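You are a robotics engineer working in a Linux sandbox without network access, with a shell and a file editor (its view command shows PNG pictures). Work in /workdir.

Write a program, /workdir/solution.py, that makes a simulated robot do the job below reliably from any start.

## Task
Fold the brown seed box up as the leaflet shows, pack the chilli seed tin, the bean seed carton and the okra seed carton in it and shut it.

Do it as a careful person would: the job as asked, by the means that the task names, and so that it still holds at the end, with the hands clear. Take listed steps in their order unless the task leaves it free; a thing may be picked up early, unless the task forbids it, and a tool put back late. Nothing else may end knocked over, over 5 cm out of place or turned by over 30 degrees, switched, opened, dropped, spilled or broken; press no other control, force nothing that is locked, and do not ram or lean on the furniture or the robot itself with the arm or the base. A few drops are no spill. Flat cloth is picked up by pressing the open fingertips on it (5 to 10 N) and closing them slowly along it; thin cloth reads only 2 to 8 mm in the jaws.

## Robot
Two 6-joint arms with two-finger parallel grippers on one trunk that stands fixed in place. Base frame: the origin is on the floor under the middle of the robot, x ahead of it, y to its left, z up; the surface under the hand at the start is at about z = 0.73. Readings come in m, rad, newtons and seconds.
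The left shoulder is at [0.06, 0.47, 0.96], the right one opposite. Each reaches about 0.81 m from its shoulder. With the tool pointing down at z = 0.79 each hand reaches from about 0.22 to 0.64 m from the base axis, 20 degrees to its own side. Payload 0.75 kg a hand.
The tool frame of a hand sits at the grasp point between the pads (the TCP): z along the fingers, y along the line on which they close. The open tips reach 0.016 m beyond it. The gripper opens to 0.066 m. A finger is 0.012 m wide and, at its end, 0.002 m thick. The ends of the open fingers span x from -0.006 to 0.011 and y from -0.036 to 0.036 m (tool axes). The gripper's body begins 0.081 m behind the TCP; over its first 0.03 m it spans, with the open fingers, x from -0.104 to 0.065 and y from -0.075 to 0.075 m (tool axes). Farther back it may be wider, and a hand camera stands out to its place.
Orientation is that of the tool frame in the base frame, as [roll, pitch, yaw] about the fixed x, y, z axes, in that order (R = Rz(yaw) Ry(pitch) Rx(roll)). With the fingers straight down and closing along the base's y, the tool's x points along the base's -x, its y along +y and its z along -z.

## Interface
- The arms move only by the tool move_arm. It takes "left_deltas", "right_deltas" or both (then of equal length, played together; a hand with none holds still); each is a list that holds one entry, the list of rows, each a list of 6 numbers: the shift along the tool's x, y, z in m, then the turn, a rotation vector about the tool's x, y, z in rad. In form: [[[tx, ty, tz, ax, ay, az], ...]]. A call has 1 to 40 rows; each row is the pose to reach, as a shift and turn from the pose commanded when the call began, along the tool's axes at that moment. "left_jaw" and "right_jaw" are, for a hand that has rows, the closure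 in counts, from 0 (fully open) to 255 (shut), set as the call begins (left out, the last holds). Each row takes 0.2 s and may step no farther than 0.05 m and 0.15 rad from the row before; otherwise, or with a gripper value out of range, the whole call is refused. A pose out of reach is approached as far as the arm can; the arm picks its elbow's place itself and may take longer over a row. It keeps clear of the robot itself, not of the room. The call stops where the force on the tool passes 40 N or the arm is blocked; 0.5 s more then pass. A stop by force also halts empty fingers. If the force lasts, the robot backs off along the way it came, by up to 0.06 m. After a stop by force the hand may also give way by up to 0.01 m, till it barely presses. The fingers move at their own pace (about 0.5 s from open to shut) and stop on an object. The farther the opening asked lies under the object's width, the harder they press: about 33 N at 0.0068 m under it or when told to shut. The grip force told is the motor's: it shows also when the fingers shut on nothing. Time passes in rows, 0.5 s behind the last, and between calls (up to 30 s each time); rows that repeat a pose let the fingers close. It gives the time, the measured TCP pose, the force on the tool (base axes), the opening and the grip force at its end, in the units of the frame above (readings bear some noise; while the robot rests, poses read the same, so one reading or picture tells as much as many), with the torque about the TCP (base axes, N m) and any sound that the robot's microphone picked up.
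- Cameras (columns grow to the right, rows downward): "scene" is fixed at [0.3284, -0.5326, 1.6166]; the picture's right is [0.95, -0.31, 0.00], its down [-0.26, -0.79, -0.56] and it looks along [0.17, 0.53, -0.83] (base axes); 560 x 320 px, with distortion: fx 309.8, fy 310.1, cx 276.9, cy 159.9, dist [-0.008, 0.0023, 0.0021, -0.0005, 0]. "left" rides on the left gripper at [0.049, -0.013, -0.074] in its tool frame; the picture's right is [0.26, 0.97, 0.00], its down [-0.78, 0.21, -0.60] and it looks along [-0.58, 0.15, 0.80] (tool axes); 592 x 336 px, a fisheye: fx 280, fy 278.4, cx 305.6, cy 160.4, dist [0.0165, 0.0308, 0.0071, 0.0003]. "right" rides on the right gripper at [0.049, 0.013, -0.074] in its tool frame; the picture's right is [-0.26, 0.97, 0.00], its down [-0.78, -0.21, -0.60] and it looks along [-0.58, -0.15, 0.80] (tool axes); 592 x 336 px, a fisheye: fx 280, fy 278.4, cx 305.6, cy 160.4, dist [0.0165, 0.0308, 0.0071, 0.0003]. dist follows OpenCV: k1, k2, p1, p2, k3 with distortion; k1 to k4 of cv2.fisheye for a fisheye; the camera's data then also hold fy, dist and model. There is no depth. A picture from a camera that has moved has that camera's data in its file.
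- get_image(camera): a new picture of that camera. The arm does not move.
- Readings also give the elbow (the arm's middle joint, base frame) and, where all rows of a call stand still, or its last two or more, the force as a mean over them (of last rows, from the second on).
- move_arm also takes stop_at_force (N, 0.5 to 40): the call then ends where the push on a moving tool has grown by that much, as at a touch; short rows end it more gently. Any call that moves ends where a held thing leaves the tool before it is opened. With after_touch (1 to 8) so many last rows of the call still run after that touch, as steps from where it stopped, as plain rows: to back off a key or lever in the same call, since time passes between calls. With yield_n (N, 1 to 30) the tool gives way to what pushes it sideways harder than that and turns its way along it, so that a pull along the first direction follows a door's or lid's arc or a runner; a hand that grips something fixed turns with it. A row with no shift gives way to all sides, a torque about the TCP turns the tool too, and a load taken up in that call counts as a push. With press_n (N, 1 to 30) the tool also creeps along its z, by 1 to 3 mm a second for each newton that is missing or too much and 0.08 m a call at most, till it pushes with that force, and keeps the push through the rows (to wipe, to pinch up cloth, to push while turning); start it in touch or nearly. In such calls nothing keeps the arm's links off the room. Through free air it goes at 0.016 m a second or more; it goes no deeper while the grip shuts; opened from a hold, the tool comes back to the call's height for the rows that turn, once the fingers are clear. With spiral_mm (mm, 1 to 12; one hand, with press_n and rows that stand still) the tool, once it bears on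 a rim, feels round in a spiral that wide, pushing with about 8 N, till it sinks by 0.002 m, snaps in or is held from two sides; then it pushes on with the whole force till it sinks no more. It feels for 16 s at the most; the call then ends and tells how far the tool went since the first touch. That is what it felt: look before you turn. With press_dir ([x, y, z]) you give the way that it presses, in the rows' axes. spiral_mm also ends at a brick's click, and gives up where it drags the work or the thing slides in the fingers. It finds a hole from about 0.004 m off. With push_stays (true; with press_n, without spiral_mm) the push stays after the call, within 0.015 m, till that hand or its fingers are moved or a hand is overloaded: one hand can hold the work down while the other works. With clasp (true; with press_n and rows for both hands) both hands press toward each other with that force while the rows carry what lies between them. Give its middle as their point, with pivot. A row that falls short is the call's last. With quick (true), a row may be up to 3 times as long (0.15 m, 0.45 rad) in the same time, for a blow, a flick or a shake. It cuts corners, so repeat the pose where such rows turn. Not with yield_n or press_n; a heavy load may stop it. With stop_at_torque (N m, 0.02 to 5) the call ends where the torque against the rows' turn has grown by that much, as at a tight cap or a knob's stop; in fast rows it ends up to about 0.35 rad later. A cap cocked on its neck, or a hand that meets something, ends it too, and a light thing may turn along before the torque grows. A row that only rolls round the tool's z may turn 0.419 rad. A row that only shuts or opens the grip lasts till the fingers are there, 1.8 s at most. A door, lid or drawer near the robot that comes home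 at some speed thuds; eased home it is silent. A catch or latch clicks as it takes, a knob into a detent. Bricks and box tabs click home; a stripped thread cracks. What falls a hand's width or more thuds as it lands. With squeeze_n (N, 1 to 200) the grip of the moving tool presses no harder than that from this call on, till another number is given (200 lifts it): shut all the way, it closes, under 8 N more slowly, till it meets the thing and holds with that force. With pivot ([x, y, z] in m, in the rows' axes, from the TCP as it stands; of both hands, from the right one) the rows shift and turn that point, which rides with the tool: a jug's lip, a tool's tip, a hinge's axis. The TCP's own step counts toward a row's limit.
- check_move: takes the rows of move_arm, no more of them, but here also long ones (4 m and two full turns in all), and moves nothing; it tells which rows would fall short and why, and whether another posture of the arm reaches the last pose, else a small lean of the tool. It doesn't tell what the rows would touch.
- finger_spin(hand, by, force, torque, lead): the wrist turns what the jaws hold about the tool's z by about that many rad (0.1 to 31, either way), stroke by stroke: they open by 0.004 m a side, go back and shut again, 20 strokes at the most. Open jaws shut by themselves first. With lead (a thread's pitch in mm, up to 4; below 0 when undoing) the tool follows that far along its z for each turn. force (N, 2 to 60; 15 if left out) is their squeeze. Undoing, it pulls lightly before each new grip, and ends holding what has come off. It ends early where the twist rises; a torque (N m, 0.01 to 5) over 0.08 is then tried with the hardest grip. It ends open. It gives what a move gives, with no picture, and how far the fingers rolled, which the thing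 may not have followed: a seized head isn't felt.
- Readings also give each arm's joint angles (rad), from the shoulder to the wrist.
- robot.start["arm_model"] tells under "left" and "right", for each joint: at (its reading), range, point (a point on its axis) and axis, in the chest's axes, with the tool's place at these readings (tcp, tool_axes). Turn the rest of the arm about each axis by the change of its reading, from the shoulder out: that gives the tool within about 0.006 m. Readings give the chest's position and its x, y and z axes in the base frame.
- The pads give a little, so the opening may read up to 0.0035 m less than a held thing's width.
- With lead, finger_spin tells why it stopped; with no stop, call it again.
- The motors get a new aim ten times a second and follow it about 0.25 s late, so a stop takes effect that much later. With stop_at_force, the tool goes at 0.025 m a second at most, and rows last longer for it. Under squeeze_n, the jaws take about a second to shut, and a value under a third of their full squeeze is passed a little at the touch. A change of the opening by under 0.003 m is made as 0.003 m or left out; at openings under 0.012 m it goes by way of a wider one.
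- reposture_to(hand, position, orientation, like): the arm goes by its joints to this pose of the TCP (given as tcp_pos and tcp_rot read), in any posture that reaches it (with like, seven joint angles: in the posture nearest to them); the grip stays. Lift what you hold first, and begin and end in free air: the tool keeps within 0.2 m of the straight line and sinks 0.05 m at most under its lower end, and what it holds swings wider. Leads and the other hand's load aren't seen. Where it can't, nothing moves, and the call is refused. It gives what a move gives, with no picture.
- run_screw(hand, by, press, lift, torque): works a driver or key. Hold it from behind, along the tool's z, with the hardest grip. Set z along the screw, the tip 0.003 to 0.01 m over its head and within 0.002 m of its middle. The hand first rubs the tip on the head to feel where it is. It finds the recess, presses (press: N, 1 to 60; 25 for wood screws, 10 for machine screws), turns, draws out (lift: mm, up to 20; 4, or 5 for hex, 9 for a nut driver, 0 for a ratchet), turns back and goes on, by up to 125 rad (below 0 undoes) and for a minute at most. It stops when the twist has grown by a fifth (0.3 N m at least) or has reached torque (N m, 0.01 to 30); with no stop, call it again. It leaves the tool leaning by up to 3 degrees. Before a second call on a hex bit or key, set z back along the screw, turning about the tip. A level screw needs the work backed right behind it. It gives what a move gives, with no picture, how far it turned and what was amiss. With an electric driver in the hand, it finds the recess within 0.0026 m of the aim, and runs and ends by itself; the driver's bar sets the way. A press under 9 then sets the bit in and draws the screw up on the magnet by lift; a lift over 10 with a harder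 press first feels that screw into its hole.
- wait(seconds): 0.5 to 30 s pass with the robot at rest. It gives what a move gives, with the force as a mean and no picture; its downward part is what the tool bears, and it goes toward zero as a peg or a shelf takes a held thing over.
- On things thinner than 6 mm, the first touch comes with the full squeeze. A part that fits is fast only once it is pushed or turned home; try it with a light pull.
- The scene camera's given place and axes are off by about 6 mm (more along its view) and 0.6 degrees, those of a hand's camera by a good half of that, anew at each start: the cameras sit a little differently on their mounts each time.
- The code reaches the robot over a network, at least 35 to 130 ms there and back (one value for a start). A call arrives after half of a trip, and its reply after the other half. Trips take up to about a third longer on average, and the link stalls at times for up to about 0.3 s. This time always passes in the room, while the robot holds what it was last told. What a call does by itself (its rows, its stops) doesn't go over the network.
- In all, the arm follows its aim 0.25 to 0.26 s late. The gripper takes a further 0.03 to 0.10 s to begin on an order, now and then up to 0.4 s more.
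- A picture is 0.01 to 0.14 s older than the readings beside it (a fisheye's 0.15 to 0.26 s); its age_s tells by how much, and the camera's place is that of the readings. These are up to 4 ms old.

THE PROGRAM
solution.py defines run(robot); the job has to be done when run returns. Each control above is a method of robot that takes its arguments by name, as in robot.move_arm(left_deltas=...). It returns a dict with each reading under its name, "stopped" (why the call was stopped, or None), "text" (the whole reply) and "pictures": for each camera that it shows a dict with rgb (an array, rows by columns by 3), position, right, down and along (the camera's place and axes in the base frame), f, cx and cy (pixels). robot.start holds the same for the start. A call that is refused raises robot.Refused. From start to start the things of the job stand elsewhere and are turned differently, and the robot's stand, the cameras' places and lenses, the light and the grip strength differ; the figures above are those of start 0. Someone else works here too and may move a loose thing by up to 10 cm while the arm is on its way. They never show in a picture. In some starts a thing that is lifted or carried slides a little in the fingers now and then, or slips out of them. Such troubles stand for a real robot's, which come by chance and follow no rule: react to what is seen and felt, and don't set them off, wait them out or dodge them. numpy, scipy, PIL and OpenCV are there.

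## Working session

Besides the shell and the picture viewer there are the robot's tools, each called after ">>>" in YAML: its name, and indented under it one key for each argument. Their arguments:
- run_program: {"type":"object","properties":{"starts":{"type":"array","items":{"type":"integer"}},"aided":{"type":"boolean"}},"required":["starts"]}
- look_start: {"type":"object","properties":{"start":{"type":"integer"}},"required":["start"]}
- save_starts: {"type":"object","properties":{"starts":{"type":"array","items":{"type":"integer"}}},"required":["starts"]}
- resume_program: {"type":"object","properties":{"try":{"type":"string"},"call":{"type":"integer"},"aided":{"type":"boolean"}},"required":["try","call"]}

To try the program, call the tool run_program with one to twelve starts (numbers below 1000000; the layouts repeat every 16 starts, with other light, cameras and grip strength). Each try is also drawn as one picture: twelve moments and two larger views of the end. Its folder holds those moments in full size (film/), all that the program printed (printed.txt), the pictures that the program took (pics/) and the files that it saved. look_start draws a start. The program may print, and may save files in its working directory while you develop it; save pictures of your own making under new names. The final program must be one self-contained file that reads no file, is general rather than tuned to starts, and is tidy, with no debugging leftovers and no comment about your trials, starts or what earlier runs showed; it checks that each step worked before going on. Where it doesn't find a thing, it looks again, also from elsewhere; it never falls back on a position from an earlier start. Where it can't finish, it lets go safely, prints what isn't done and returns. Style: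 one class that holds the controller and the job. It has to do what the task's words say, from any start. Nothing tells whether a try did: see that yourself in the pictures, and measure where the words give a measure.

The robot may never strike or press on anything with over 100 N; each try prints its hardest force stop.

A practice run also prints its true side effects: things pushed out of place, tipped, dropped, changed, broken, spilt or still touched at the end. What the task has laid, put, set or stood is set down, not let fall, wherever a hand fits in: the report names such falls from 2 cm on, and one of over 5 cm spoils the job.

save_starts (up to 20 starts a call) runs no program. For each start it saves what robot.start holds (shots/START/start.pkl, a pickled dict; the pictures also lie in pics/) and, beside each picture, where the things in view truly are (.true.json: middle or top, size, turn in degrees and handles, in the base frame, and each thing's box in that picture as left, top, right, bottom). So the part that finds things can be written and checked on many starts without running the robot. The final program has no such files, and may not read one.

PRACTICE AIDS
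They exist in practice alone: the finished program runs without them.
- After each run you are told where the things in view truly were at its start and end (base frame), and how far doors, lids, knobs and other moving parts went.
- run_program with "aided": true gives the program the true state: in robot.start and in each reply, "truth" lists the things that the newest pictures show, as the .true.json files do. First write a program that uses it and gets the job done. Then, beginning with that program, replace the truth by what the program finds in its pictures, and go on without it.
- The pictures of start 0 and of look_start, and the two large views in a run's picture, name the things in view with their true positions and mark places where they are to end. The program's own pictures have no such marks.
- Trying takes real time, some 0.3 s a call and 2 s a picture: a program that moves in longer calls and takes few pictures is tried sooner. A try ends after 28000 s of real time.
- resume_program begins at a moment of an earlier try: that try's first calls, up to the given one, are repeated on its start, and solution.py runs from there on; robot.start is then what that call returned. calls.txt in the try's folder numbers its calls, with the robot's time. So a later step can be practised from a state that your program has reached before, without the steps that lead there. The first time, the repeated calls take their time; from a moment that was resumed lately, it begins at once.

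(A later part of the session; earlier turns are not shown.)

```bash
cd /workdir && ls && cat mk.sh last.sh && cat ctl1.py
```

```text
all.py
an1.py
an2.py
an3.py
an4.py
an5.py
an6.py
cal0.py
ctl0.py
ctl1.py
dry.py
e1.py
e10.py
e11.py
e12.py
e13.py
e14.py
e15.py
e2.py
e3.py
e4.py
e5.py
e6.py
e7.py
e8.py
e9.py
fits.pkl
geo.py
h1.py
kin0.py
last.sh
lg.py
lib0.py
mk.sh
mont.py
mounts.pkl
pics
runs
shots
solution.py
start0
top.py
tr.py
v
vis0.py
vis1.py
cat lib0.py kin0.py cal0.py ctl1.py geo.py h1.py $1 > solution.py
if [ -n "$2" ]; then python3 -c "print('KEPT='+repr(open('$2','rb').read()))" >> solution.py; fi
d=$(ls -d runs/* | tail -1); echo $d; cut -c1-230 $d/out.txt; p=$(ls $d/pics/*.png | grep -v '/000_'); [ -n "$p" ] && python3 mont.py ${1:-3} ${2:-1} $p; true
TIP=np.array([0.0027,0,0.0165])
def sd(a): return np.sin(np.radians(a))
def cd(a): return np.cos(np.radians(a))
def rv(v): return Rot.from_rotvec(v).as_matrix()
def lg(R): return Rot.from_matrix(R).as_rotvec()
class Ctl(Base):
    PLAY=np.array([2.6,20.5,7,3.3,3.1,3.3])*1e-3
    KP=np.array([150,265,227,78,37,10.])
    def __init__(s,robot,st=14):
        Base.__init__(s,robot)
        s.K={h:Kin(ARMS[h]) for h in s.cmd}
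        s.cal={h:np.array(CAL[st,h]) for h in s.cmd}
        s.q={h:s.qm(h) for h in s.cmd}; s.dir={h:np.zeros(6) for h in s.cmd}
        s.aim={h:s.tip(h)+(np.zeros(3),) for h in s.cmd}; s.cnt={h:0 for h in s.cmd}; s.n0=0
    def keep(s,name):
        print('KEEP',name,s.n0+len(s.r.log))
        pickle.dump({k:v for k,v in s.__dict__.items() if k not in('r','K','last')}|dict(n0=s.n0+len(s.r.log)),open(f'keep_{name}.pkl','wb'))
    def qm(s,h): return s.K[h].ik(*s.pose(h),q6(s.last,h))[0]
    def ftrue(s,h,q):
        c=s.cal[h];K=s.K[h];p,R=K.fk(q+c[:6]);Q=rv(c[15:]);return K.pt[1]+c[12:15]+Q@(p+R@TIP-K.pt[1]),Q@R
    def itrue(s,h,p,R,q):
        c=s.cal[h];K=s.K[h];Q=rv(c[15:]).T;q,ok=K.ik(K.pt[1]+Q@(p-R@TIP-K.pt[1]-c[12:15]),Q@R,q+c[:6]);return q-c[:6],ok
    def tip(s,h): return s.ftrue(h,s.qm(h))
    def force(s,h,off=0):
        t,R,J,_=s.K[h].fk(s.qm(h),True); tau=J.T@np.r_[s.last[h+'_contact_force'],s.last[h+'_torque']]
        A=(J[:3]+np.cross(J[3:].T,R@(TIP+off)).T).T; w=1/(s.PLAY*s.KP+0.08)
        return np.linalg.lstsq(A*w[:,None],tau*w,rcond=None)[0]
    def comp(s,h,p,R,F):
        K=s.K[h]; q,ok=s.itrue(h,p,R,s.q[h])
        if not ok: raise RuntimeError(f'reach {h} {p} {q}')
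        s.sing=min(getattr(s,'sing',9),abs(q[4]))
        s.dir[h]=np.clip(s.dir[h]+(q-s.q[h])/0.002,-1,1); s.q[h]=q
        t,_,J,P=K.fk(q,True)
        M=[(1,(P[1]+P[2])/2,0.8),(2,(P[2]+P[4])/2,0.74),(5,(P[4]+t)/2,0.75)]
        g=np.array([sum(m*np.cross(c-P[j],[0,0,-9.81])@J[3:,j] for k,c,m in M if k>=j) for j in range(6)])
        return K.fk(q+s.dir[h]*s.PLAY-g*[0,3.4e-3,2.2e-3,0,0,0]+J[:3].T@F/s.KP)
    def play(s,paths,jaw={},free=(),**kw):
        n=len(next(iter(paths.values())))
        P={h:[s.comp(h,*x) for x in v] for h,v in paths.items()}
        if 'DRY' in globals(): s.r._r.dry(s,paths,jaw)
        for i in range(0,n,40):
            s.rows({h:v[i:i+40] for h,v in P.items()},{h:np.clip(round(255*(1-w/66)),0,255) for h,w in jaw.items()},**kw)
            x=[l for l in s.last['text'].split('\n') if not l.startswith(('left_','right_','chest','time','truth','stops so far'))and 'allow' not in l]
            if x: print('NOTE',[l[:200] for l in x]); s.cnt={h:0 for h in s.cmd}; free=()
            if any('sound' not in l and 'heard' not in l and 'click' not in l for l in x) and getattr(s,'strict',1): s.st('abort','left','right'); s.pic('left','right'); raise SystemError
        if s.sing<0.15: print('sing',round(s.sing,2))
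        s.sing=9
        for h,v in paths.items():
            s.aim[h]=v[-1]
            if free is True or h in free:
                s.cnt[h]+=1; K=s.K[h]; g=max(0.3,1/s.cnt[h]); a,A=K.fk(s.q[h]); m,M=s.pose(h)
                s.cmd[h]=(s.cmd[h][0]+g*(m-a),rv(g*lg(M@A.T))@s.cmd[h][1])
    def full(s,t,prev):
        t=t if isinstance(t,tuple) else (t,)
        F=t[2] if len(t)>2 else 0
        return np.array(t[0],float),prev[1] if len(t)<2 or t[1] is None else t[1],np.array([0,0,-F]) if np.isscalar(F) else np.array(F)
    def mv(s,step=0.025,ang=0.09,jaw={},n=1,hold=0,free=(),kw={},**T):
        T={h:t if isinstance(t,list) else [t] for h,t in T.items()}; P={h:[] for h in T}; cur=dict(s.aim)
        for k in range(max(map(len,T.values()))):
            nx={h:s.full(t[k],cur[h]) if k<len(t) else cur[h] for h,t in T.items()}
            m=max([n]+[int(np.ceil(max(np.linalg.norm(nx[h][0]-cur[h][0])/step,np.linalg.norm(lg(cur[h][1].T@nx[h][1]))/ang))) for h in T])
            for h in T:
                (p0,R0,F0),(p,R,F)=cur[h],nx[h]; v=lg(R0.T@R)
                P[h]+=[(p0+(p-p0)*t,R0@rv(v*t),F0+(F-F0)*t) for t in np.arange(1,m+1)/m]; cur[h]=nx[h]
        s.play({h:v+v[-1:]*hold for h,v in P.items()},jaw,free,**kw)
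    def mvq(s,jaw={},hold=1,**T):
        n=1; Q={}
        for h,t in T.items():
            best=None
            for r in (-2,0,2):
                q,ok=s.itrue(h,t[0],t[1],np.array([.8,.5,1.3,0,1.2,r]))
                if ok and q[4]>0 and (best is None or abs(q[5]-s.q[h][5])<abs(best[5]-s.q[h][5])): best=q
            if best is None: raise RuntimeError(f'reach {h} {t[0]} {q}')
            q=Q[h]=best
            while True:
                P=[s.K[h].fk(s.q[h]+(q-s.q[h])*t) for t in np.arange(n+1)/n]
                if all(np.linalg.norm(a[0]-c[0])<0.028 and Rot.from_matrix(a[1].T@c[1]).magnitude()<0.1 for a,c in zip(P,P[1:])): break
                n+=1+n//5
        s.play({h:[s.ftrue(h,s.q[h]+(q-s.q[h])*t)+(np.zeros(3),) for t in list(np.arange(1,n+1)/n)+[1]*hold] for h,q in Q.items()},jaw,True)
    def tr(s):
        s.TR=getattr(s,'TR',{})|{t['name'].replace('brown seed box','').strip():t for t in s.last.get('truth',[])}; return s.TR
    def say(s,**a):
        if 'DRY' in globals(): s.r._r.set(a)
    def st(s,tag,*hs):
        if 'DRY' in globals(): return print('--',tag)
        T=s.tr()
        if 'wall top' in T and 'inner wall' in T:
            d=(np.array(T['inner wall']['handles'][0])-T['inner wall']['pivot'])@s.B[1]; T['wall top']=dict(T['wall top'],now=(np.degrees(np.arctan2(d[2],-d[1]))+45)%360-45-T['inner wall']['now']-T['front wall']['now'])
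        o=f'{tag} #{s.n0+len(s.r.log)}'; f=lambda v,d=0:','.join(f'{x:.{d}f}' for x in v)
        for h in hs:
            p=s.tip(h)[0]; o+=f" | {h[0]} {f((p-s.B[0])@s.B[1]*1e3,1)} e {f((p-s.aim[h][0])@s.B[1]*1e3)} F {f(np.array(s.last[h+'_contact_force'])@s.B[1])} w{s.last[h+'_gripper_width']*1e3:.1f}"
        if '' in T: o+=f" | box {f((np.array(T['']['centre'])-s.B[0])@s.B[1]*1e3)} y{T['']['yaw']:.0f} t{T['']['tilt']:.0f}"
        o+=' '+' '.join(f"{''.join(w[0] for w in n.split())}={t['now']:.0f}" for n,t in sorted(T.items()) if abs(t.get('now',0)-s.__dict__.setdefault('shown',{}).get(n,0))>1.2 and not s.shown.update({n:t['now']}))
        print(o)
    def boxtruth(s):
        t=s.tr()['']; s.B=(np.array([*t['centre'][:2],0.73]),Rz(t['yaw']))
    def W(s,x,y,z): return s.B[0]+s.B[1]@np.array([x,y,z])*1e-3
    def O(s,z,x): return s.B[1]@frame(z,x)
    def pic(s,*cs):
        for c in cs: r=s.r.get_image(camera=c)
        if 'truth' in r: s.last=dict(s.last,truth=r['truth'])
def run(robot):
    robot=Log(robot); b=Ctl(robot)
    if 'KEPT' in globals(): b.__dict__.update(pickle.loads(KEPT))
    import sys,traceback
    o=sys.stdout; sys.stdout=open('out.txt','w')
    try: exp(b)
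    except Exception: traceback.print_exc(file=sys.stdout,limit=4)
    finally: sys.stdout.close(); sys.stdout=o; robot.save()
```

```bash
cd /workdir && cat h1.py && cat geo.py
```

```text
H={1:'right',-1:'left'}
V=lambda *a:np.array(a,float)
def PO(b,s,p,tilt,w=0,F=0,yaw=0,roll=0,lean=0,flip=0,d=0):
    """mirror-symmetric pose; tool leans by tilt with tips pointing to -x (yaw 0) / +y (yaw 90); roll 0: closing axis in the vertical plane; w: opening, the lower finger is the point"""
    R=Rz(-yaw)@frame([-sd(tilt),0,-cd(tilt)],[0,-1,0])@Ry(-lean)@Rz(roll)
    p=np.array(p,float)+R[:,1]*(w/2+2.5*np.sign(w))+R[:,2]*d; R=R@Rz(180*flip); F=V(0,0,-F) if np.isscalar(F) else np.array(F)
    if s<0: M=np.diag([-1,1,1]); p=M@p; F=M@F; R=M@R@np.diag([1,-1,1])
    return b.W(*p),b.B[1]@R,b.B[1]@F
def go(b,s,T,w=None,**k): b.mv(**{H[s]:T},jaw={} if w is None else {H[s]:w},**k)
def both(b,f,w=None,**k): b.mv(**{H[s]:f(s) for s in H},jaw={} if w is None else {h:w for h in H.values()},**k)
def wait(b,t):
    while t>0: b.last=b.r.wait(seconds=min(t,30)); t-=30
def lift(b,s,name,E,n,C,ax,hold,tilt,yaw=0,Fp=12,Ft=3,A=36,w=30,N=22,hy=0,ht=30,vm=.002,F0=None,dn=2,lean=0,flip=0):
    E=V(*E,0);n=V(*n,0);C=V(*C,0);ax=V(*ax,0); h=H[s]; F0=F0 or Fp
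    P=lambda p,F=0:PO(b,s,p+V(0,0,4.9*abs(sd(lean)))-n*(2.5*cd(tilt)+4.9*abs(n@V(sd(yaw),cd(yaw),0))),tilt,w,F,yaw,lean=lean,flip=flip); Q=lambda z,F=0:PO(b,-s,(-hold[0],hold[1],z),ht,0,F,hy); Z=V(0,0,1)
    def pr():
        p,R=b.tip(h); p=(p+R@V(0,-s*b.last[h+'_gripper_width']/2,0)-b.B[0])@b.B[1]*1e3*[s,1,1]; a=b.tr()[name]['now']
        p=rv(-ax*np.radians(a))@(p-C-1.5*Z)+C+1.5*Z-E
        print(f'{a:.0f}deg r{p@n:.1f} z{p[2]:.1f}',(np.array(b.last[h+'_contact_force'])@b.B[1]*[s,1,1]).round(),end=' | ')
    b.mv(**{H[s]:[P(E-5*n+75*Z),P(E-5*n+12*Z)],H[-s]:[Q(75),Q(15)]},jaw={H[s]:w,H[-s]:0},free=True,hold=1)
    if name not in b.tr(): b.pic(h)
    b.mv(**{H[s]:[P(E-5*n+3*Z),P(E-5*n,dn)],H[-s]:[Q(3),Q(3,N)]},n=2); print(name,tilt,yaw,F0,Fp,vm,end=': '); pr()
    go(b,s,[P(E,2*n-dn*Z),P(E,F0*n-dn*Z)],n=3); pr()
    T=[]
    for a in [1,2]+list(range(4,A+1,2)):
        R=rv(ax*np.radians(a)); T.append(P(C+R@(E-C),R@((F0+(Fp-F0)*min(1,a/24))*n+Ft*Z*(a/36)**.7)))
    go(b,s,T[:7],kw=dict(vmax=vm)); pr(); go(b,s,T[7:13],kw=dict(vmax=vm)); pr(); go(b,s,T[13:],kw=dict(vmax=vm)); pr()
    p=C+R@(E-C)
    b.mv(**{h:[P(p),P(p-14*n),P(V(*p[:2],75)-14*n)],H[-s]:[Q(3,N),Q(3),Q(8),Q(75)]},n=2); b.st('\n   rest'); b.boxtruth()
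    return b.tr()[name]['now']>2
def ear(b,s,e,A=150):
    h=H[s]
    def P(a,z): return PO(b,s,V(91.5,68*e,1.5)+Ry(4)@V(-40*sd(a),40*e*cd(a),z),4,roll=(180+a if e<0 else -a))
    Q=lambda z,F=0:PO(b,-s,(70,175,z),30,0,F,0) if s<0 else PO(b,-s,(45,150 if e<0 else -105,z),24,0,F,25 if e<0 else 0)
    b.mvq(**{H[k]:PO(b,k,(190,0,100),25)[:2] for k in H})
    b.mvq(**{h:P(-12,85)[:2]},jaw={h:36}); go(b,-s,Q(85),0)
    b.mv(**{h:P(-12,28),H[-s]:Q(15)},free=True,hold=1)
    b.mv(**{h:P(-12,28),H[-s]:[Q(3),Q(3,14)]},n=2,jaw={h:0})
    go(b,s,[P(a,28) for a in np.linspace(-12,A,20)],ang=.2)
    wait(b,4); b.say(**{h[0]+'bf'[e<0]+'e':90})
    go(b,s,[P(130,28),P(110,28),P(95,28)],ang=.14)
    b.mv(**{h:[P(95,28),P(95,30),P(95,55),P(95,85)],H[-s]:[Q(3,14),Q(3,14),Q(3,14),Q(3),Q(8),Q(85)]},n=2,jaw={h:20}); b.st(' rest'); b.boxtruth()
def MP(b,s,p,R,F=0):
    F=V(0,0,-F) if np.isscalar(F) else np.array(F); p=np.array(p,float)
    if s<0: M=np.diag([-1,1,1]); p=M@p; F=M@F; R=M@R@np.diag([1,-1,1])
    return b.W(*p),b.B[1]@R,b.B[1]@F
def slide(b,pts,goal,N=16):
    c0,R0=b.B; a0=np.degrees(lg(R0)[2]); da=(goal[2]-a0+180)%360-180; c1=V(*goal[:2],.73)
    O={s:frame([sd(8),s*sd(20),-cd(20)],[-1,0,0]) for s in H}
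    X=lambda s,t,z:c0+(c1-c0)*t+Rz(a0+da*t)@V(*pts[s],z)*1e-3
    b.mvq(**{H[s]:(X(s,0,90),O[s]) for s in H},jaw={h:0 for h in H.values()})
    both(b,lambda s:(X(s,0,15),O[s]),free=True,hold=1)
    both(b,lambda s:[(X(s,0,3),O[s]),(X(s,0,3),O[s],N)],n=2)
    def Fv(s,t): v=X(s,t+.01,3)-X(s,t,3); return v/np.linalg.norm(v)*.4*N+V(0,0,-N)
    for t0 in (0,.25,.5,.75):
        both(b,lambda s:[(X(s,t,3),O[s],Fv(s,t)) for t in np.linspace(t0,t0+.25,4)],step=.008); b.boxtruth(); b.st('slid','left','right')
    b.B=(c1,Rz(goal[2]))
    both(b,lambda s:[(X(s,1,3),O[s]),(X(s,1,8),O[s]),(X(s,1,90),O[s])],n=2); b.st('slide')
    if 'DRY' in globals(): b.tr()[''].update(centre=c1,yaw=goal[2])
    b.boxtruth()
def fork(b,s,p,n,tilt,yaw,w,F=0,flip=0):
    """lower finger's inner face at p, closing axis as near to n as can be"""
    z=Rz(-yaw)@V(-sd(tilt),0,-cd(tilt)); y=-(n-z*(n@z)); y/=np.linalg.norm(y)
    return MP(b,s,p-y*w/2,np.c_[np.cross(y,z),y,z]@Rz(180*(1-flip)),F)
nn=lambda a:V(0,sd(a),cd(a)); uu=lambda a:V(0,-cd(a),sd(a))
def rehold(b,s,Q,N,z=80):
    p,R=b.tip(H[s]); R=b.aim[H[s]][1]
    go(b,s,[(p,R),(p+V(0,0,.006),R),(V(*p[:2],.73+z*1e-3),R),Q(z)],n=2); go(b,s,Q(20),0,free=(H[s],),hold=1); go(b,s,[Q(3),Q(3,N)],n=2); b.boxtruth()

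def drag(b,s,goal):
    o=H[s]; G=lambda z,up=0,t=2:PO(b,s,V(91.5,20,1.5+up)+Ry(t)@V(0,0,z),t)
    b.mvq(**{H[s]:PO(b,s,(150,0,110),25)[:2] for s in H})
    go(b,s,G(85),25); go(b,s,G(28),free=True,hold=1); go(b,s,G(28),0,n=4); go(b,s,G(28,8),n=3)
    b.B=(V(*goal[:2],.73),Rz(goal[2])); go(b,s,[G(28,8),G(28,1)],step=.01); go(b,s,[G(28,1),G(45),G(85)],20,n=3); b.st('drag')
    if 'DRY' in globals(): b.tr()[''].update(centre=b.B[0],yaw=goal[2])
    b.boxtruth()
def front_up(b,s=-1):
    h=H[s];o=H[-s]; G=lambda z,up=0:PO(b,-s,V(-52,-70,2+z+up),22,roll=-87)
    A=lambda a,x,dz=0,F=0,r=75:fork(b,s,V(x,-71.5-r*cd(a),1.5+r*sd(a))+nn(a)*dz,nn(a),40,0,30,nn(a)*F)
    Q=lambda z,F=0:PO(b,-s,(0,-15,z),20,0,F)
    b.mvq(**{o:G(85)[:2],h:A(0,140,80)[:2]},jaw={o:25,h:30})
    b.mv(**{o:G(26),h:[A(0,110,40),A(0,105,10)]},free=True,hold=1)
    go(b,-s,G(26),0,n=4); go(b,-s,G(26,15),n=4)
    go(b,s,[A(0,100,1),A(0,80,1)],n=3)
    go(b,-s,G(26,2),n=3); go(b,-s,[G(26,2),G(45),G(85)],20,n=3)
    go(b,-s,[Q(85),Q(15)],0,free=(o,),hold=1); go(b,-s,[Q(3),Q(3,18)],n=2); b.st('hold',h,o); b.boxtruth()
    go(b,s,[A(a,77,-5,4*(a/90)**.6) for a in range(10,51,5)]+[A(a,76,-4,3) for a in range(55,86,5)]); b.st('85',h); wait(b,4)
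    go(b,s,[A(a,78,-4) for a in range(80,44,-5)]+[A(45,110,-4),A(60,120,-4,r=120)]); b.say(fw=48); b.st('rest'); b.boxtruth()
def precrease(b,light,s=-1):
    h=H[s];o=H[-s]; X=-2
    rehold(b,-s,lambda z,F=0:PO(b,-s,(70,112,z),28,0,F,20),20)
    def K(th,wt,iw=0,r=-4,F=0,dn=0):
        p=V(X,-71.5,1.5)+48*uu(th)+7*uu(th+wt)+r*uu(th+wt+iw)+dn*nn(th+wt+iw)
        return MP(b,s,p,Rx(90-th-wt-iw-6*min((wt+iw)/20,1))@frame([-sd(27),0,-cd(27)],[-1,0,0]),F)
    R0=K(80,0)[1]
    go(b,s,(b.W(-X,-135,110),R0),40); go(b,s,(b.W(-X,-135,62),R0),free=(h,),hold=1)
    go(b,s,K(80,0,r=22,dn=17),step=.01); b.say(fw=80)
    if light:
        go(b,s,K(80,0,r=22),0,n=3,hold=3)
        go(b,s,[K(80-38*min(1,t*1.6),0,light*t,22,F=-6*min(1,2*t)*nn(80-38*min(1,t*1.6))) for t in np.linspace(0,1,8)]); b.st('c3',h)
        go(b,s,[K(42+38*t,0,light*(1-t),22) for t in np.linspace(0,1,8)])
    go(b,s,[K(80,0,r=22),K(80,0)],16,n=3); go(b,s,K(80,0),0,n=4); b.st('deep',h)
    for t0,t1 in((0,.3),(.3,.6),(.6,1)):
        th=lambda t:np.interp(t,[.25,.7],[80,48])
        go(b,s,[K(th(t),92*t) for t in np.linspace(t0,t1,8)]); b.say(fw=th(t1),wt=92*t1); b.st('c',h)
    wait(b,5); b.st('w',h)
    go(b,s,[K(48,92-42*t) for t in np.linspace(0,1,8)]); b.say(fw=48,wt=52)
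    go(b,s,[K(48,50),K(48,50,r=65)],25,n=4); b.pic(h); b.st('rest',h)
def rollover(b,s=-1,g0=56):
    h=H[s];o=H[-s]; Q=lambda z,F=0:PO(b,-s,(48,15,z),18,0,F); X=30
    go(b,s,PO(b,s,(X+30,-110,115),15,roll=90)); rehold(b,-s,Q,24)
    def S(th,ga,r=32,off=0,N=None):
        wt=min(ga,80); a=th+ga; lean=np.interp(a,[100,180,270],[20,10,-20]); N=np.interp(a,[105,150,200,270],[0,4,8,6]) if N is None else N
        p=V(X,-71.5,1.5)+48*uu(th)+7*uu(th+wt)+r*uu(a)-nn(a)*(off+1.5+4.9*abs(sd(a+lean)))
        return PO(b,s,p,17,0,N*nn(a)+uu(a)*np.interp(a,[150,180,250,270],[0,2,3,2]),lean=lean)
    b.mvq(**{h:PO(b,s,(X,-125,115),15,lean=20)[:2]},jaw={h:0}); go(b,s,S(48,g0,off=18),free=(h,),hold=1)
    go(b,s,[S(t,g0+(t-48)*.3) for t in range(48,89,5)]); b.st('up',h)
    for g0,g1 in ((70,85),(85,100),(100,120),(120,140),(140,160),(160,172),(172,184)):
        go(b,s,[S(89,x) for x in np.linspace(g0,g1,7)]); b.st(f'g{g1}',h)
    b.pic(h); b.keep('in')
    go(b,s,[S(89,170,N=0),PO(b,s,(X,-30,30),15,lean=-20),PO(b,s,(X,-10,80),15,lean=-20)],n=4); b.st('off',h); b.pic(h)
def _rect(x,y0,y1): return [(-x,y0),(x,y0),(x,y1),(-x,y1)]
PAN={'base':(None,None,None,_rect(91.5,-71.5,71.5)),
 'front wall':('base',(0,-71.5),(-1,0),_rect(89,-119.5,-71.5)),
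 'wall top':('front wall',(0,-119.5),(-1,0),_rect(88.2,-126.5,-119.5)),
 'inner wall':('wall top',(0,-126.5),(-1,0),_rect(88.2,-171,-126.5)),
 'back wall':('base',(0,71.5),(1,0),_rect(89,71.5,119.5)),
 'lid':('back wall',(0,119.5),(1,0),_rect(87,119.5,252.5)),
 'lid flap':('lid',(0,252.5),(1,0),[(-82,252.5),(82,252.5),(70.5,292.5),(-70.5,292.5)])}
for _s,_n in((1,'right '),(-1,'left ')):
    _m=lambda P:[(x*_s,y) for x,y in P][::_s]
    PAN[_n+'side']=('base',(91.5*_s,0),(0,-_s),_m([(91.5,-68),(138.7,-68),(138.7,68),(91.5,68)]))
    PAN[_n+'front ear']=(_n+'side',(0,-68),(-1,0),_m([(94,-126.7),(127.5,-126.7),(138.7,-106.5),(138.7,-68),(94,-68)]))
    PAN[_n+'back ear']=(_n+'side',(0,68),(1,0),_m([(94,68),(138.7,68),(138.7,103),(127.5,124.6),(94,124.6)]))
    PAN[_n+'lid wing']=('lid',(87*_s,0),(0,-_s),_m([(87,126),(96,126.5),(106,135),(115.6,147.5),(126.3,170),(126.3,231),(87,246.5)]))
def frames(ang):
    T={'base':(np.eye(3),np.zeros(3))}
    for n,(par,c,ax,_) in PAN.items():
        if par:
            R,t=T[par]; Q=Rot.from_rotvec(np.r_[ax,0]*np.radians(ang.get(n,0))).as_matrix(); c=np.r_[c,1.5]
            T[n]=(R@Q,t+R@(c-Q@c))
    return T
def _box(x,y,d,st=6):
    g=np.stack(np.meshgrid(*[np.linspace(a,b,max(2,int(abs(b-a)/st)+1)) for a,b in(x,y,d)],indexing='ij'),-1).reshape(-1,3); return g*[1,1,-1]
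def gripper(w):
    G={'rail':_box((-28,22),(-62,62),(97,127),4),'mount':_box((-28,22),(-42-w/2,42+w/2),(82,100),4),'cam':_box((20,62),(-25,25),(78,127),4),'dummy':_box((-107,-25),(-25,25),(97,127),4),'wrist':_box((-35,30),(-35,35),(127,240),10)}
    for s in(1,-1):
        G['f+' if s>0 else 'f-']=np.array([(x,s*(w/2+y),-d) for d in np.arange(0,97,2.5) for x in np.linspace(-4.9-.344*min(d,62),4.9+.213*min(d,70),2+int(d/10)) for y in(.09*min(d,60),2.5+.39*min(d,60))])
    return G
def touches(T,p,R,w,m=1.0):
    out=set()
    for g,P in gripper(w).items():
        X=p+P@R.T
        if X[:,2].min()<(-3 if g[0]=='f' else 22): out.add(f'{g}:z')
        for n,(Q,t) in T.items():
            L=(X-t)@Q; L=L[np.abs(L[:,2]-1.5)<1.5+m]
            if len(L):
                A=np.array(PAN[n][3]);D=np.roll(A,-1,0)-A;D/=np.linalg.norm(D,axis=1)[:,None]
                if (((L[:,None,1]-A[:,1])*D[:,0]-(L[:,None,0]-A[:,0])*D[:,1])>-m).all(1).any(): out.add(g+':'+''.join(x[0] for x in n.split()))
    return out
import functools
gripper=functools.lru_cache(None)(gripper)
```

```bash
cd /workdir && cat lib0.py kin0.py dry.py e13.py e14.py e15.py e7.py; cat runs/038_start14/out.txt | cut -c1-220; ls runs/037_start14 runs/037_start14/pics
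```

```text
import numpy as np, cv2, pickle, time
from scipy.spatial.transform import Rotation as Rot, Slerp
np.set_printoptions(precision=4,suppress=True,linewidth=200)
def Rx(a): return Rot.from_euler('x',a,degrees=True).as_matrix()
def Ry(a): return Rot.from_euler('y',a,degrees=True).as_matrix()
def Rz(a): return Rot.from_euler('z',a,degrees=True).as_matrix()
DOWN=np.diag([-1.,1,-1])
class Base:
    def __init__(s,robot):
        s.r=robot; s.last=robot.start
        s.cmd={h:s.pose(h) for h in ('left','right')}
    def pose(s,h):
        return np.array(s.last[h+'_tcp_pos'],float),Rot.from_euler('xyz',s.last[h+'_tcp_rot']).as_matrix()
    def rows(s,paths,jaw={},vmax=0.045,**kw):
        a={}; N={h:[] for h in paths}; cur={h:s.cmd[h] for h in paths}
        for k in range(len(next(iter(paths.values())))):
            D={h:(P[k][0]-cur[h][0],Rot.from_matrix(cur[h][1].T@P[k][1]).as_rotvec()) for h,P in paths.items()}
            m=int(max(max(np.linalg.norm(d)/vmax,np.linalg.norm(v)/0.14) for d,v in D.values()))+1
            for h,(d,v) in D.items():
                N[h]+=[(cur[h][0]+d*t,cur[h][1]@Rot.from_rotvec(v*t).as_matrix()) for t in np.arange(1,m+1)/m]; cur[h]=paths[h][k]
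        paths=N
        if len(N[h])>40:
            s.rows({h:v[:40] for h,v in N.items()},jaw,**kw)
            return s.last if s.last['stopped'] else s.rows({h:v[40:] for h,v in N.items()},jaw,**kw)
        for h,P in paths.items():
            p0,R0=s.cmd[h]
            a[h+'_deltas']=[[list(map(float,np.r_[R0.T@(p-p0),Rot.from_matrix(R0.T@R).as_rotvec()])) for p,R in P]]
            if h in jaw: a[h+'_jaw']=int(jaw[h])
        s.last=s.r.move_arm(**a,**kw)
        for h,P in paths.items(): s.cmd[h]=P[-1]
        if s.last['stopped']: s.cmd={h:s.pose(h) for h in s.cmd}
        return s.last
    def go(s,step=0.04,ang=0.13,jaw={},n=1,hold=0,kw={},**T):
        for h,(p,R) in T.items():
            p0,R0=s.cmd[h]
            n=max(n,int(np.ceil(np.linalg.norm(p-p0)/step)),int(np.ceil(Rot.from_matrix(R0.T@R).magnitude()/ang)))
        P={}
        for h,(p,R) in T.items():
            p0,R0=s.cmd[h]; v=Rot.from_matrix(R0.T@R).as_rotvec()
            P[h]=[(p0+(np.array(p)-p0)*t,R0@Rot.from_rotvec(v*t).as_matrix()) for t in list(np.arange(1,n+1)/n)+[1]*hold]
        for i in range(0,n+hold,40):
            s.rows({h:q[i:i+40] for h,q in P.items()},jaw,**kw)
            if s.last['stopped']: break
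        return s.last
    def show(s,h,tag=''):
        p,R=s.pose(h); pc,Rc=s.cmd[h]
        print(tag,h,'t',s.last['time_s'],'p',p,'err mm',(p-pc)*1e3,'rot',np.degrees(Rot.from_matrix(R@Rc.T).as_rotvec()).round(2),'F',s.last[h+'_contact_force'],'w',s.last[h+'_gripper_width'],'q',s.last[h+'_joint angles'])
class Kin:
    def __init__(s,m,chest=(0,0,0.96)):
        k=[0,1,3,4,5,6]
        s.at=np.array(m['at'])[k]; s.rng=np.array(m['range'])[k]
        s.pt=np.array(m['point'])[k]+chest; s.ax=np.array(m['axis'])[k]; s.ax/=np.linalg.norm(s.ax,axis=1)[:,None]
        s.tcp=np.array(m['tcp'])+chest; s.R=Rot.from_matrix(np.array(m['tool_axes']).T).as_matrix()
    def fk(s,q,jac=False):
        R=np.eye(3); t=np.zeros(3); A=[];P=[]
        Q=Rot.from_rotvec(s.ax*(q-s.at)[:,None]).as_matrix()
        for i in range(6):
            A.append(R@s.ax[i]);P.append(R@s.pt[i]+t)
            t=t+R@(s.pt[i]-Q[i]@s.pt[i]); R=R@Q[i]
        p=R@s.tcp+t
        if jac:
            A=np.array(A);P=np.array(P)
            return p,R@s.R,np.vstack([np.cross(A,p-P).T,A.T]),P
        return p,R@s.R
    def ik(s,p,R,q):
        q=np.array(q,float)
        for i in range(40):
            a,B,J,_=s.fk(q,True)
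            e=np.r_[p-a,Rot.from_matrix(R@B.T).as_rotvec()]
            if np.abs(e).max()<1e-5: return q,True
            d=np.linalg.solve(J.T@J+1e-6*np.eye(6),J.T@e)
            q=np.clip(q+d*min(1,0.3/np.abs(d).max()),s.rng[:,0],s.rng[:,1])
        return q,False
def q6(r,h): return np.array(r[h+'_joint angles'])[[0,1,3,4,5,6]]
def frame(z,x):
    z=np.array(z,float);z/=np.linalg.norm(z);x=np.array(x,float);x=x-z*(x@z);x/=np.linalg.norm(x)
    return np.c_[x,np.cross(z,x),z]
class Log:
    def __init__(s,r): s._r=r; s.log=[]; s.start=r.start; s.Refused=r.Refused
    def __getattr__(s,n):
        def f(**a):
            o=getattr(s._r,n)(**a); s.log.append((n,a,dict(o))); return o
        return f
    def save(s,**k): pickle.dump(dict(start=dict(s.start),log=s.log,**k),open('log.pkl','wb'))
"""dry run of solution.py: reach, singularity, contacts.  usage: dry.py run_dir call"""
import sys,pickle,os,numpy as np
from scipy.spatial import cKDTree
G={'DRY':1}; exec(open('solution.py').read(),G); Rot=G['Rot']
L=pickle.load(open(sys.argv[1]+'/log.pkl','rb')); k=int(sys.argv[2]) if len(sys.argv)>2 else len(L['log'])
st=dict(L['start']); TR={t['name']:t for t in st['truth']}
for n,a,o in L['log'][:k]: st.update(o); TR.update({t['name']:t for t in o.get('truth',[])})
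st['truth']=list(TR.values()); st['text']='time'; st['stopped']=None
short=lambda n:''.join(w[0] for w in n.replace('brown seed box','').split())
class R:
    start=st; Refused=Exception; w={'left':round(st['left_gripper_width']*1e3),'right':round(st['right_gripper_width']*1e3)}
    def set(s,a):
        for n,t in TR.items():
            if short(n) in a: t['now']=a[short(n)]
    def dry(s,b,paths,jaw):
        s.b=b; s.w.update(jaw); T=G['frames']({n.replace('brown seed box ',''):t.get('now',0) for n,t in TR.items()}); hit={h:set() for h in paths}; gap=999
        for i in range(len(next(iter(paths.values())))):
            X={}
            for h in s.w:
                p,Q,_=paths[h][i] if h in paths else b.aim[h]; p=(p-b.B[0])@b.B[1]*1e3; Q=b.B[1].T@Q
                if h in paths: hit[h]|=G['touches'](T,p,Q,s.w[h])
                X[h]=p+np.vstack(list(G['gripper'](s.w[h]).values()))[::3]@Q.T
                W=b.B[0]+X[h]@b.B[1].T*1e-3
                if h in paths and ((W[:,0]<0.182)&(W[:,2]<0.822)).any(): hit[h].add('BODY')
            gap=min(gap,cKDTree(X['left']).query(X['right'],distance_upper_bound=30)[0].min())
        o=' '.join(f'{h[0]}[{" ".join(sorted(v))}]' for h,v in hit.items() if v)+(f' GAP {gap:.0f}' if gap<30 else '')
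        if o: print('    ',o)
    def move_arm(s,**a):
        o=dict(st)
        for h in s.w:
            q=s.b.q[h]; p,Q=s.b.K[h].fk(q); o[h+'_tcp_pos']=p; o[h+'_tcp_rot']=Rot.from_matrix(Q).as_euler('xyz'); o[h+'_joint angles']=np.insert(q,2,0); o[h+'_gripper_width']=s.w[h]*1e-3
        s.o=o; return o
    def wait(s,**a): return s.o
    def get_image(s,**a): return {}
    def check_move(s,**a): return {'text':''}
os.makedirs('/tmp/dry',exist_ok=True); os.chdir('/tmp/dry'); G['run'](R()); print(open('out.txt').read())
def exp(b):
    b.boxtruth()
    both(b,lambda s:[PO(b,s,(135,0,75),25),PO(b,s,(115,0,36),25)],0,free=True,hold=1)
    P=lambda s,a,N:PO(b,s,(91.5+36*cd(a)+4*sd(a),0,1.5+36*sd(a)-2.5*cd(a)),25,0,Ry(-a)@V(0,0,N))
    for A,N in ((145,9),(155,13),(165,18)):
        both(b,lambda s:[P(s,a,np.interp(a,[80,130,A],[0,6,N])) for a in range(80,A+1,5)],hold=1); b.st('in','right')
        wait(b,6); b.st(f' w','left')
        both(b,lambda s:[P(s,a,0) for a in range(A-10,69,-10)],hold=1); b.st('  rest')
        if 'DRY' not in globals() and b.TR['left side']['now']>89: break
    both(b,lambda s:PO(b,s,(135,0,80),30),60); b.pic('left','right'); b.st('end')
    b.keep('b')
def exp(b):
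    b.boxtruth()
    drag(b,1,(.37,.05,-108))
    for e in (-1,1):
        for s in H: ear(b,s,e)
    b.pic('scene','left','right'); b.keep('ears'); front_up(b); b.pic('scene','left'); b.keep('up')
    precrease(b,0); b.keep('pre'); rollover(b); b.keep('roll')
def exp(b):
    b.boxtruth(); s=-1; h='left'
    P=lambda y,z,Fy,Fz:PO(b,s,(30,y,z),17,0,V(0,-Fy,Fz),lean=-20)
    for a in ((-52,27,5,0),(-55,29,5,2),(-58,30,5,3),(-58,28,8,0),(-58,25,9,-3),(-58,23,10,-6),(-58,22,14,-8)):
        go(b,s,P(*a),n=5); b.st(str(a),h)
        if 'click' in b.last['text']: break
    b.pic(h); b.keep('in')
    go(b,s,[P(-55,25,0,0),PO(b,s,(30,-30,30),15,lean=-20),PO(b,s,(30,-10,80),15,lean=-20)],n=4); b.st('off',h); b.pic(h); b.keep('out')
def exp(b):
    b.boxtruth()
    both(b,lambda s:PO(b,s,(100,100,110),30),0); both(b,lambda s:PO(b,s,(100,0,100),30),0,free=True,hold=1)
    for s in H:
        h=H[s]; Q=lambda z,F=0:PO(b,-s,(-10,0,z),27,0,F,10); P=lambda x,z,F=0,t=40:PO(b,s,(x,0,z),t,30,F)
        b.mv(**{h:[P(150,75),P(146,12)],H[-s]:[Q(75),Q(15)]},jaw={h:30,H[-s]:0},free=True,hold=1)
        b.mv(**{h:[P(146,3),P(146,0,1)],H[-s]:[Q(3),Q(3,16)]},n=2); b.pic(h)
        A=lambda a,r=36:P(91.5+r*cd(a)+4*sd(a),r*sd(a),Ry(-a)@V(0,0,5*(a/90)**.7))
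        go(b,s,[P(136,0),P(135,5),A(20,42),A(35,40),A(50,38)]+[A(a) for a in(65,80,95,110)],n=2); b.st('110',h,H[-s])
        b.mv(**{h:[P(110,34),P(125,45),P(140,75)],H[-s]:[Q(3),Q(8),Q(75)]},n=2); b.say(**{h[0]+'s':55}); b.st('rest'); b.boxtruth()
    both(b,lambda s:[PO(b,s,(140,0,75),30),PO(b,s,(135,0,25),30)],0,free=True,hold=1)
    b.keep('a')
    arc=lambda s:[PO(b,s,(91.5+36*cd(a)+4*sd(a),0,1.5+36*sd(a)-3*cd(a)),30,0,Ry(-a)@V(0,0,6*(a-45)/90)) for a in range(45,136,10)]
    for T in (0,5,10,20,30,60):
        both(b,arc,hold=1); b.st('in','right')
        if T: wait(b,T); b.st(f' {T}s','left')
        both(b,lambda s:arc(s)[::-1],hold=1); b.st('  rest')
    both(b,lambda s:PO(b,s,(135,0,80),30),60); b.pic('left','right'); b.st('end')
    b.keep('b')
(-52, 27, 5, 0) #135 | l -35.1,-51.8,30.0 e -5,0,3 F -0,10,-6 w0.0 | box 0,-1,1 y-106 t0 
(-55, 29, 5, 2) #136 | l -32.0,-53.1,35.2 e -2,2,6 F 6,23,-5 w0.0 | box 0,-1,1 y-106 t0 iw=60
(-58, 30, 5, 3) #137 | l -31.6,-55.1,36.1 e -2,3,6 F 8,25,-6 w0.0 | box 1,-2,1 y-105 t0 
(-58, 28, 8, 0) #138 | l -31.7,-57.9,35.1 e -2,0,7 F 0,13,8 w0.0 | box 1,-4,1 y-105 t0 iw=65
(-58, 25, 9, -3) #139 | l -33.3,-60.8,28.9 e -3,-3,4 F -2,12,7 w0.0 | box 1,-8,1 y-103 t0 
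(-58, 23, 10, -6) #140 | l -34.4,-63.2,23.4 e -4,-5,0 F -1,16,9 w0.0 | box 2,-11,1 y-101 t0 wt=94
(-58, 22, 14, -8) #141 | l -35.9,-69.6,19.4 e -6,-12,-3 F -2,16,8 w0.0 | box 4,-17,1 y-98 t0 iw=67
KEEP in 142
off #143 | l -28.9,-10.3,77.9 e 1,-0,-2 F 0,-0,-7 w0.0 | box 11,1,1 y-100 t0 fw=51 iw=37 lfe=87 rfe=87 rs=88 wt=55
KEEP out 144
runs/037_start14:
calls.txt
film
film.png
keep_ears.pkl
keep_in.pkl
keep_pre.pkl
keep_roll.pkl
keep_up.pkl
log.pkl
out.txt
pics
printed.txt
solution.py

runs/037_start14/pics:
119_right.json
119_right.png
169_scene.json
169_scene.png
170_left.json
170_left.png
171_right.json
171_right.png
185_scene.json
185_scene.png
186_left.json
186_left.png
202_left.json
202_left.png
218_left.json
218_left.png
220_left.json
220_left.png
```

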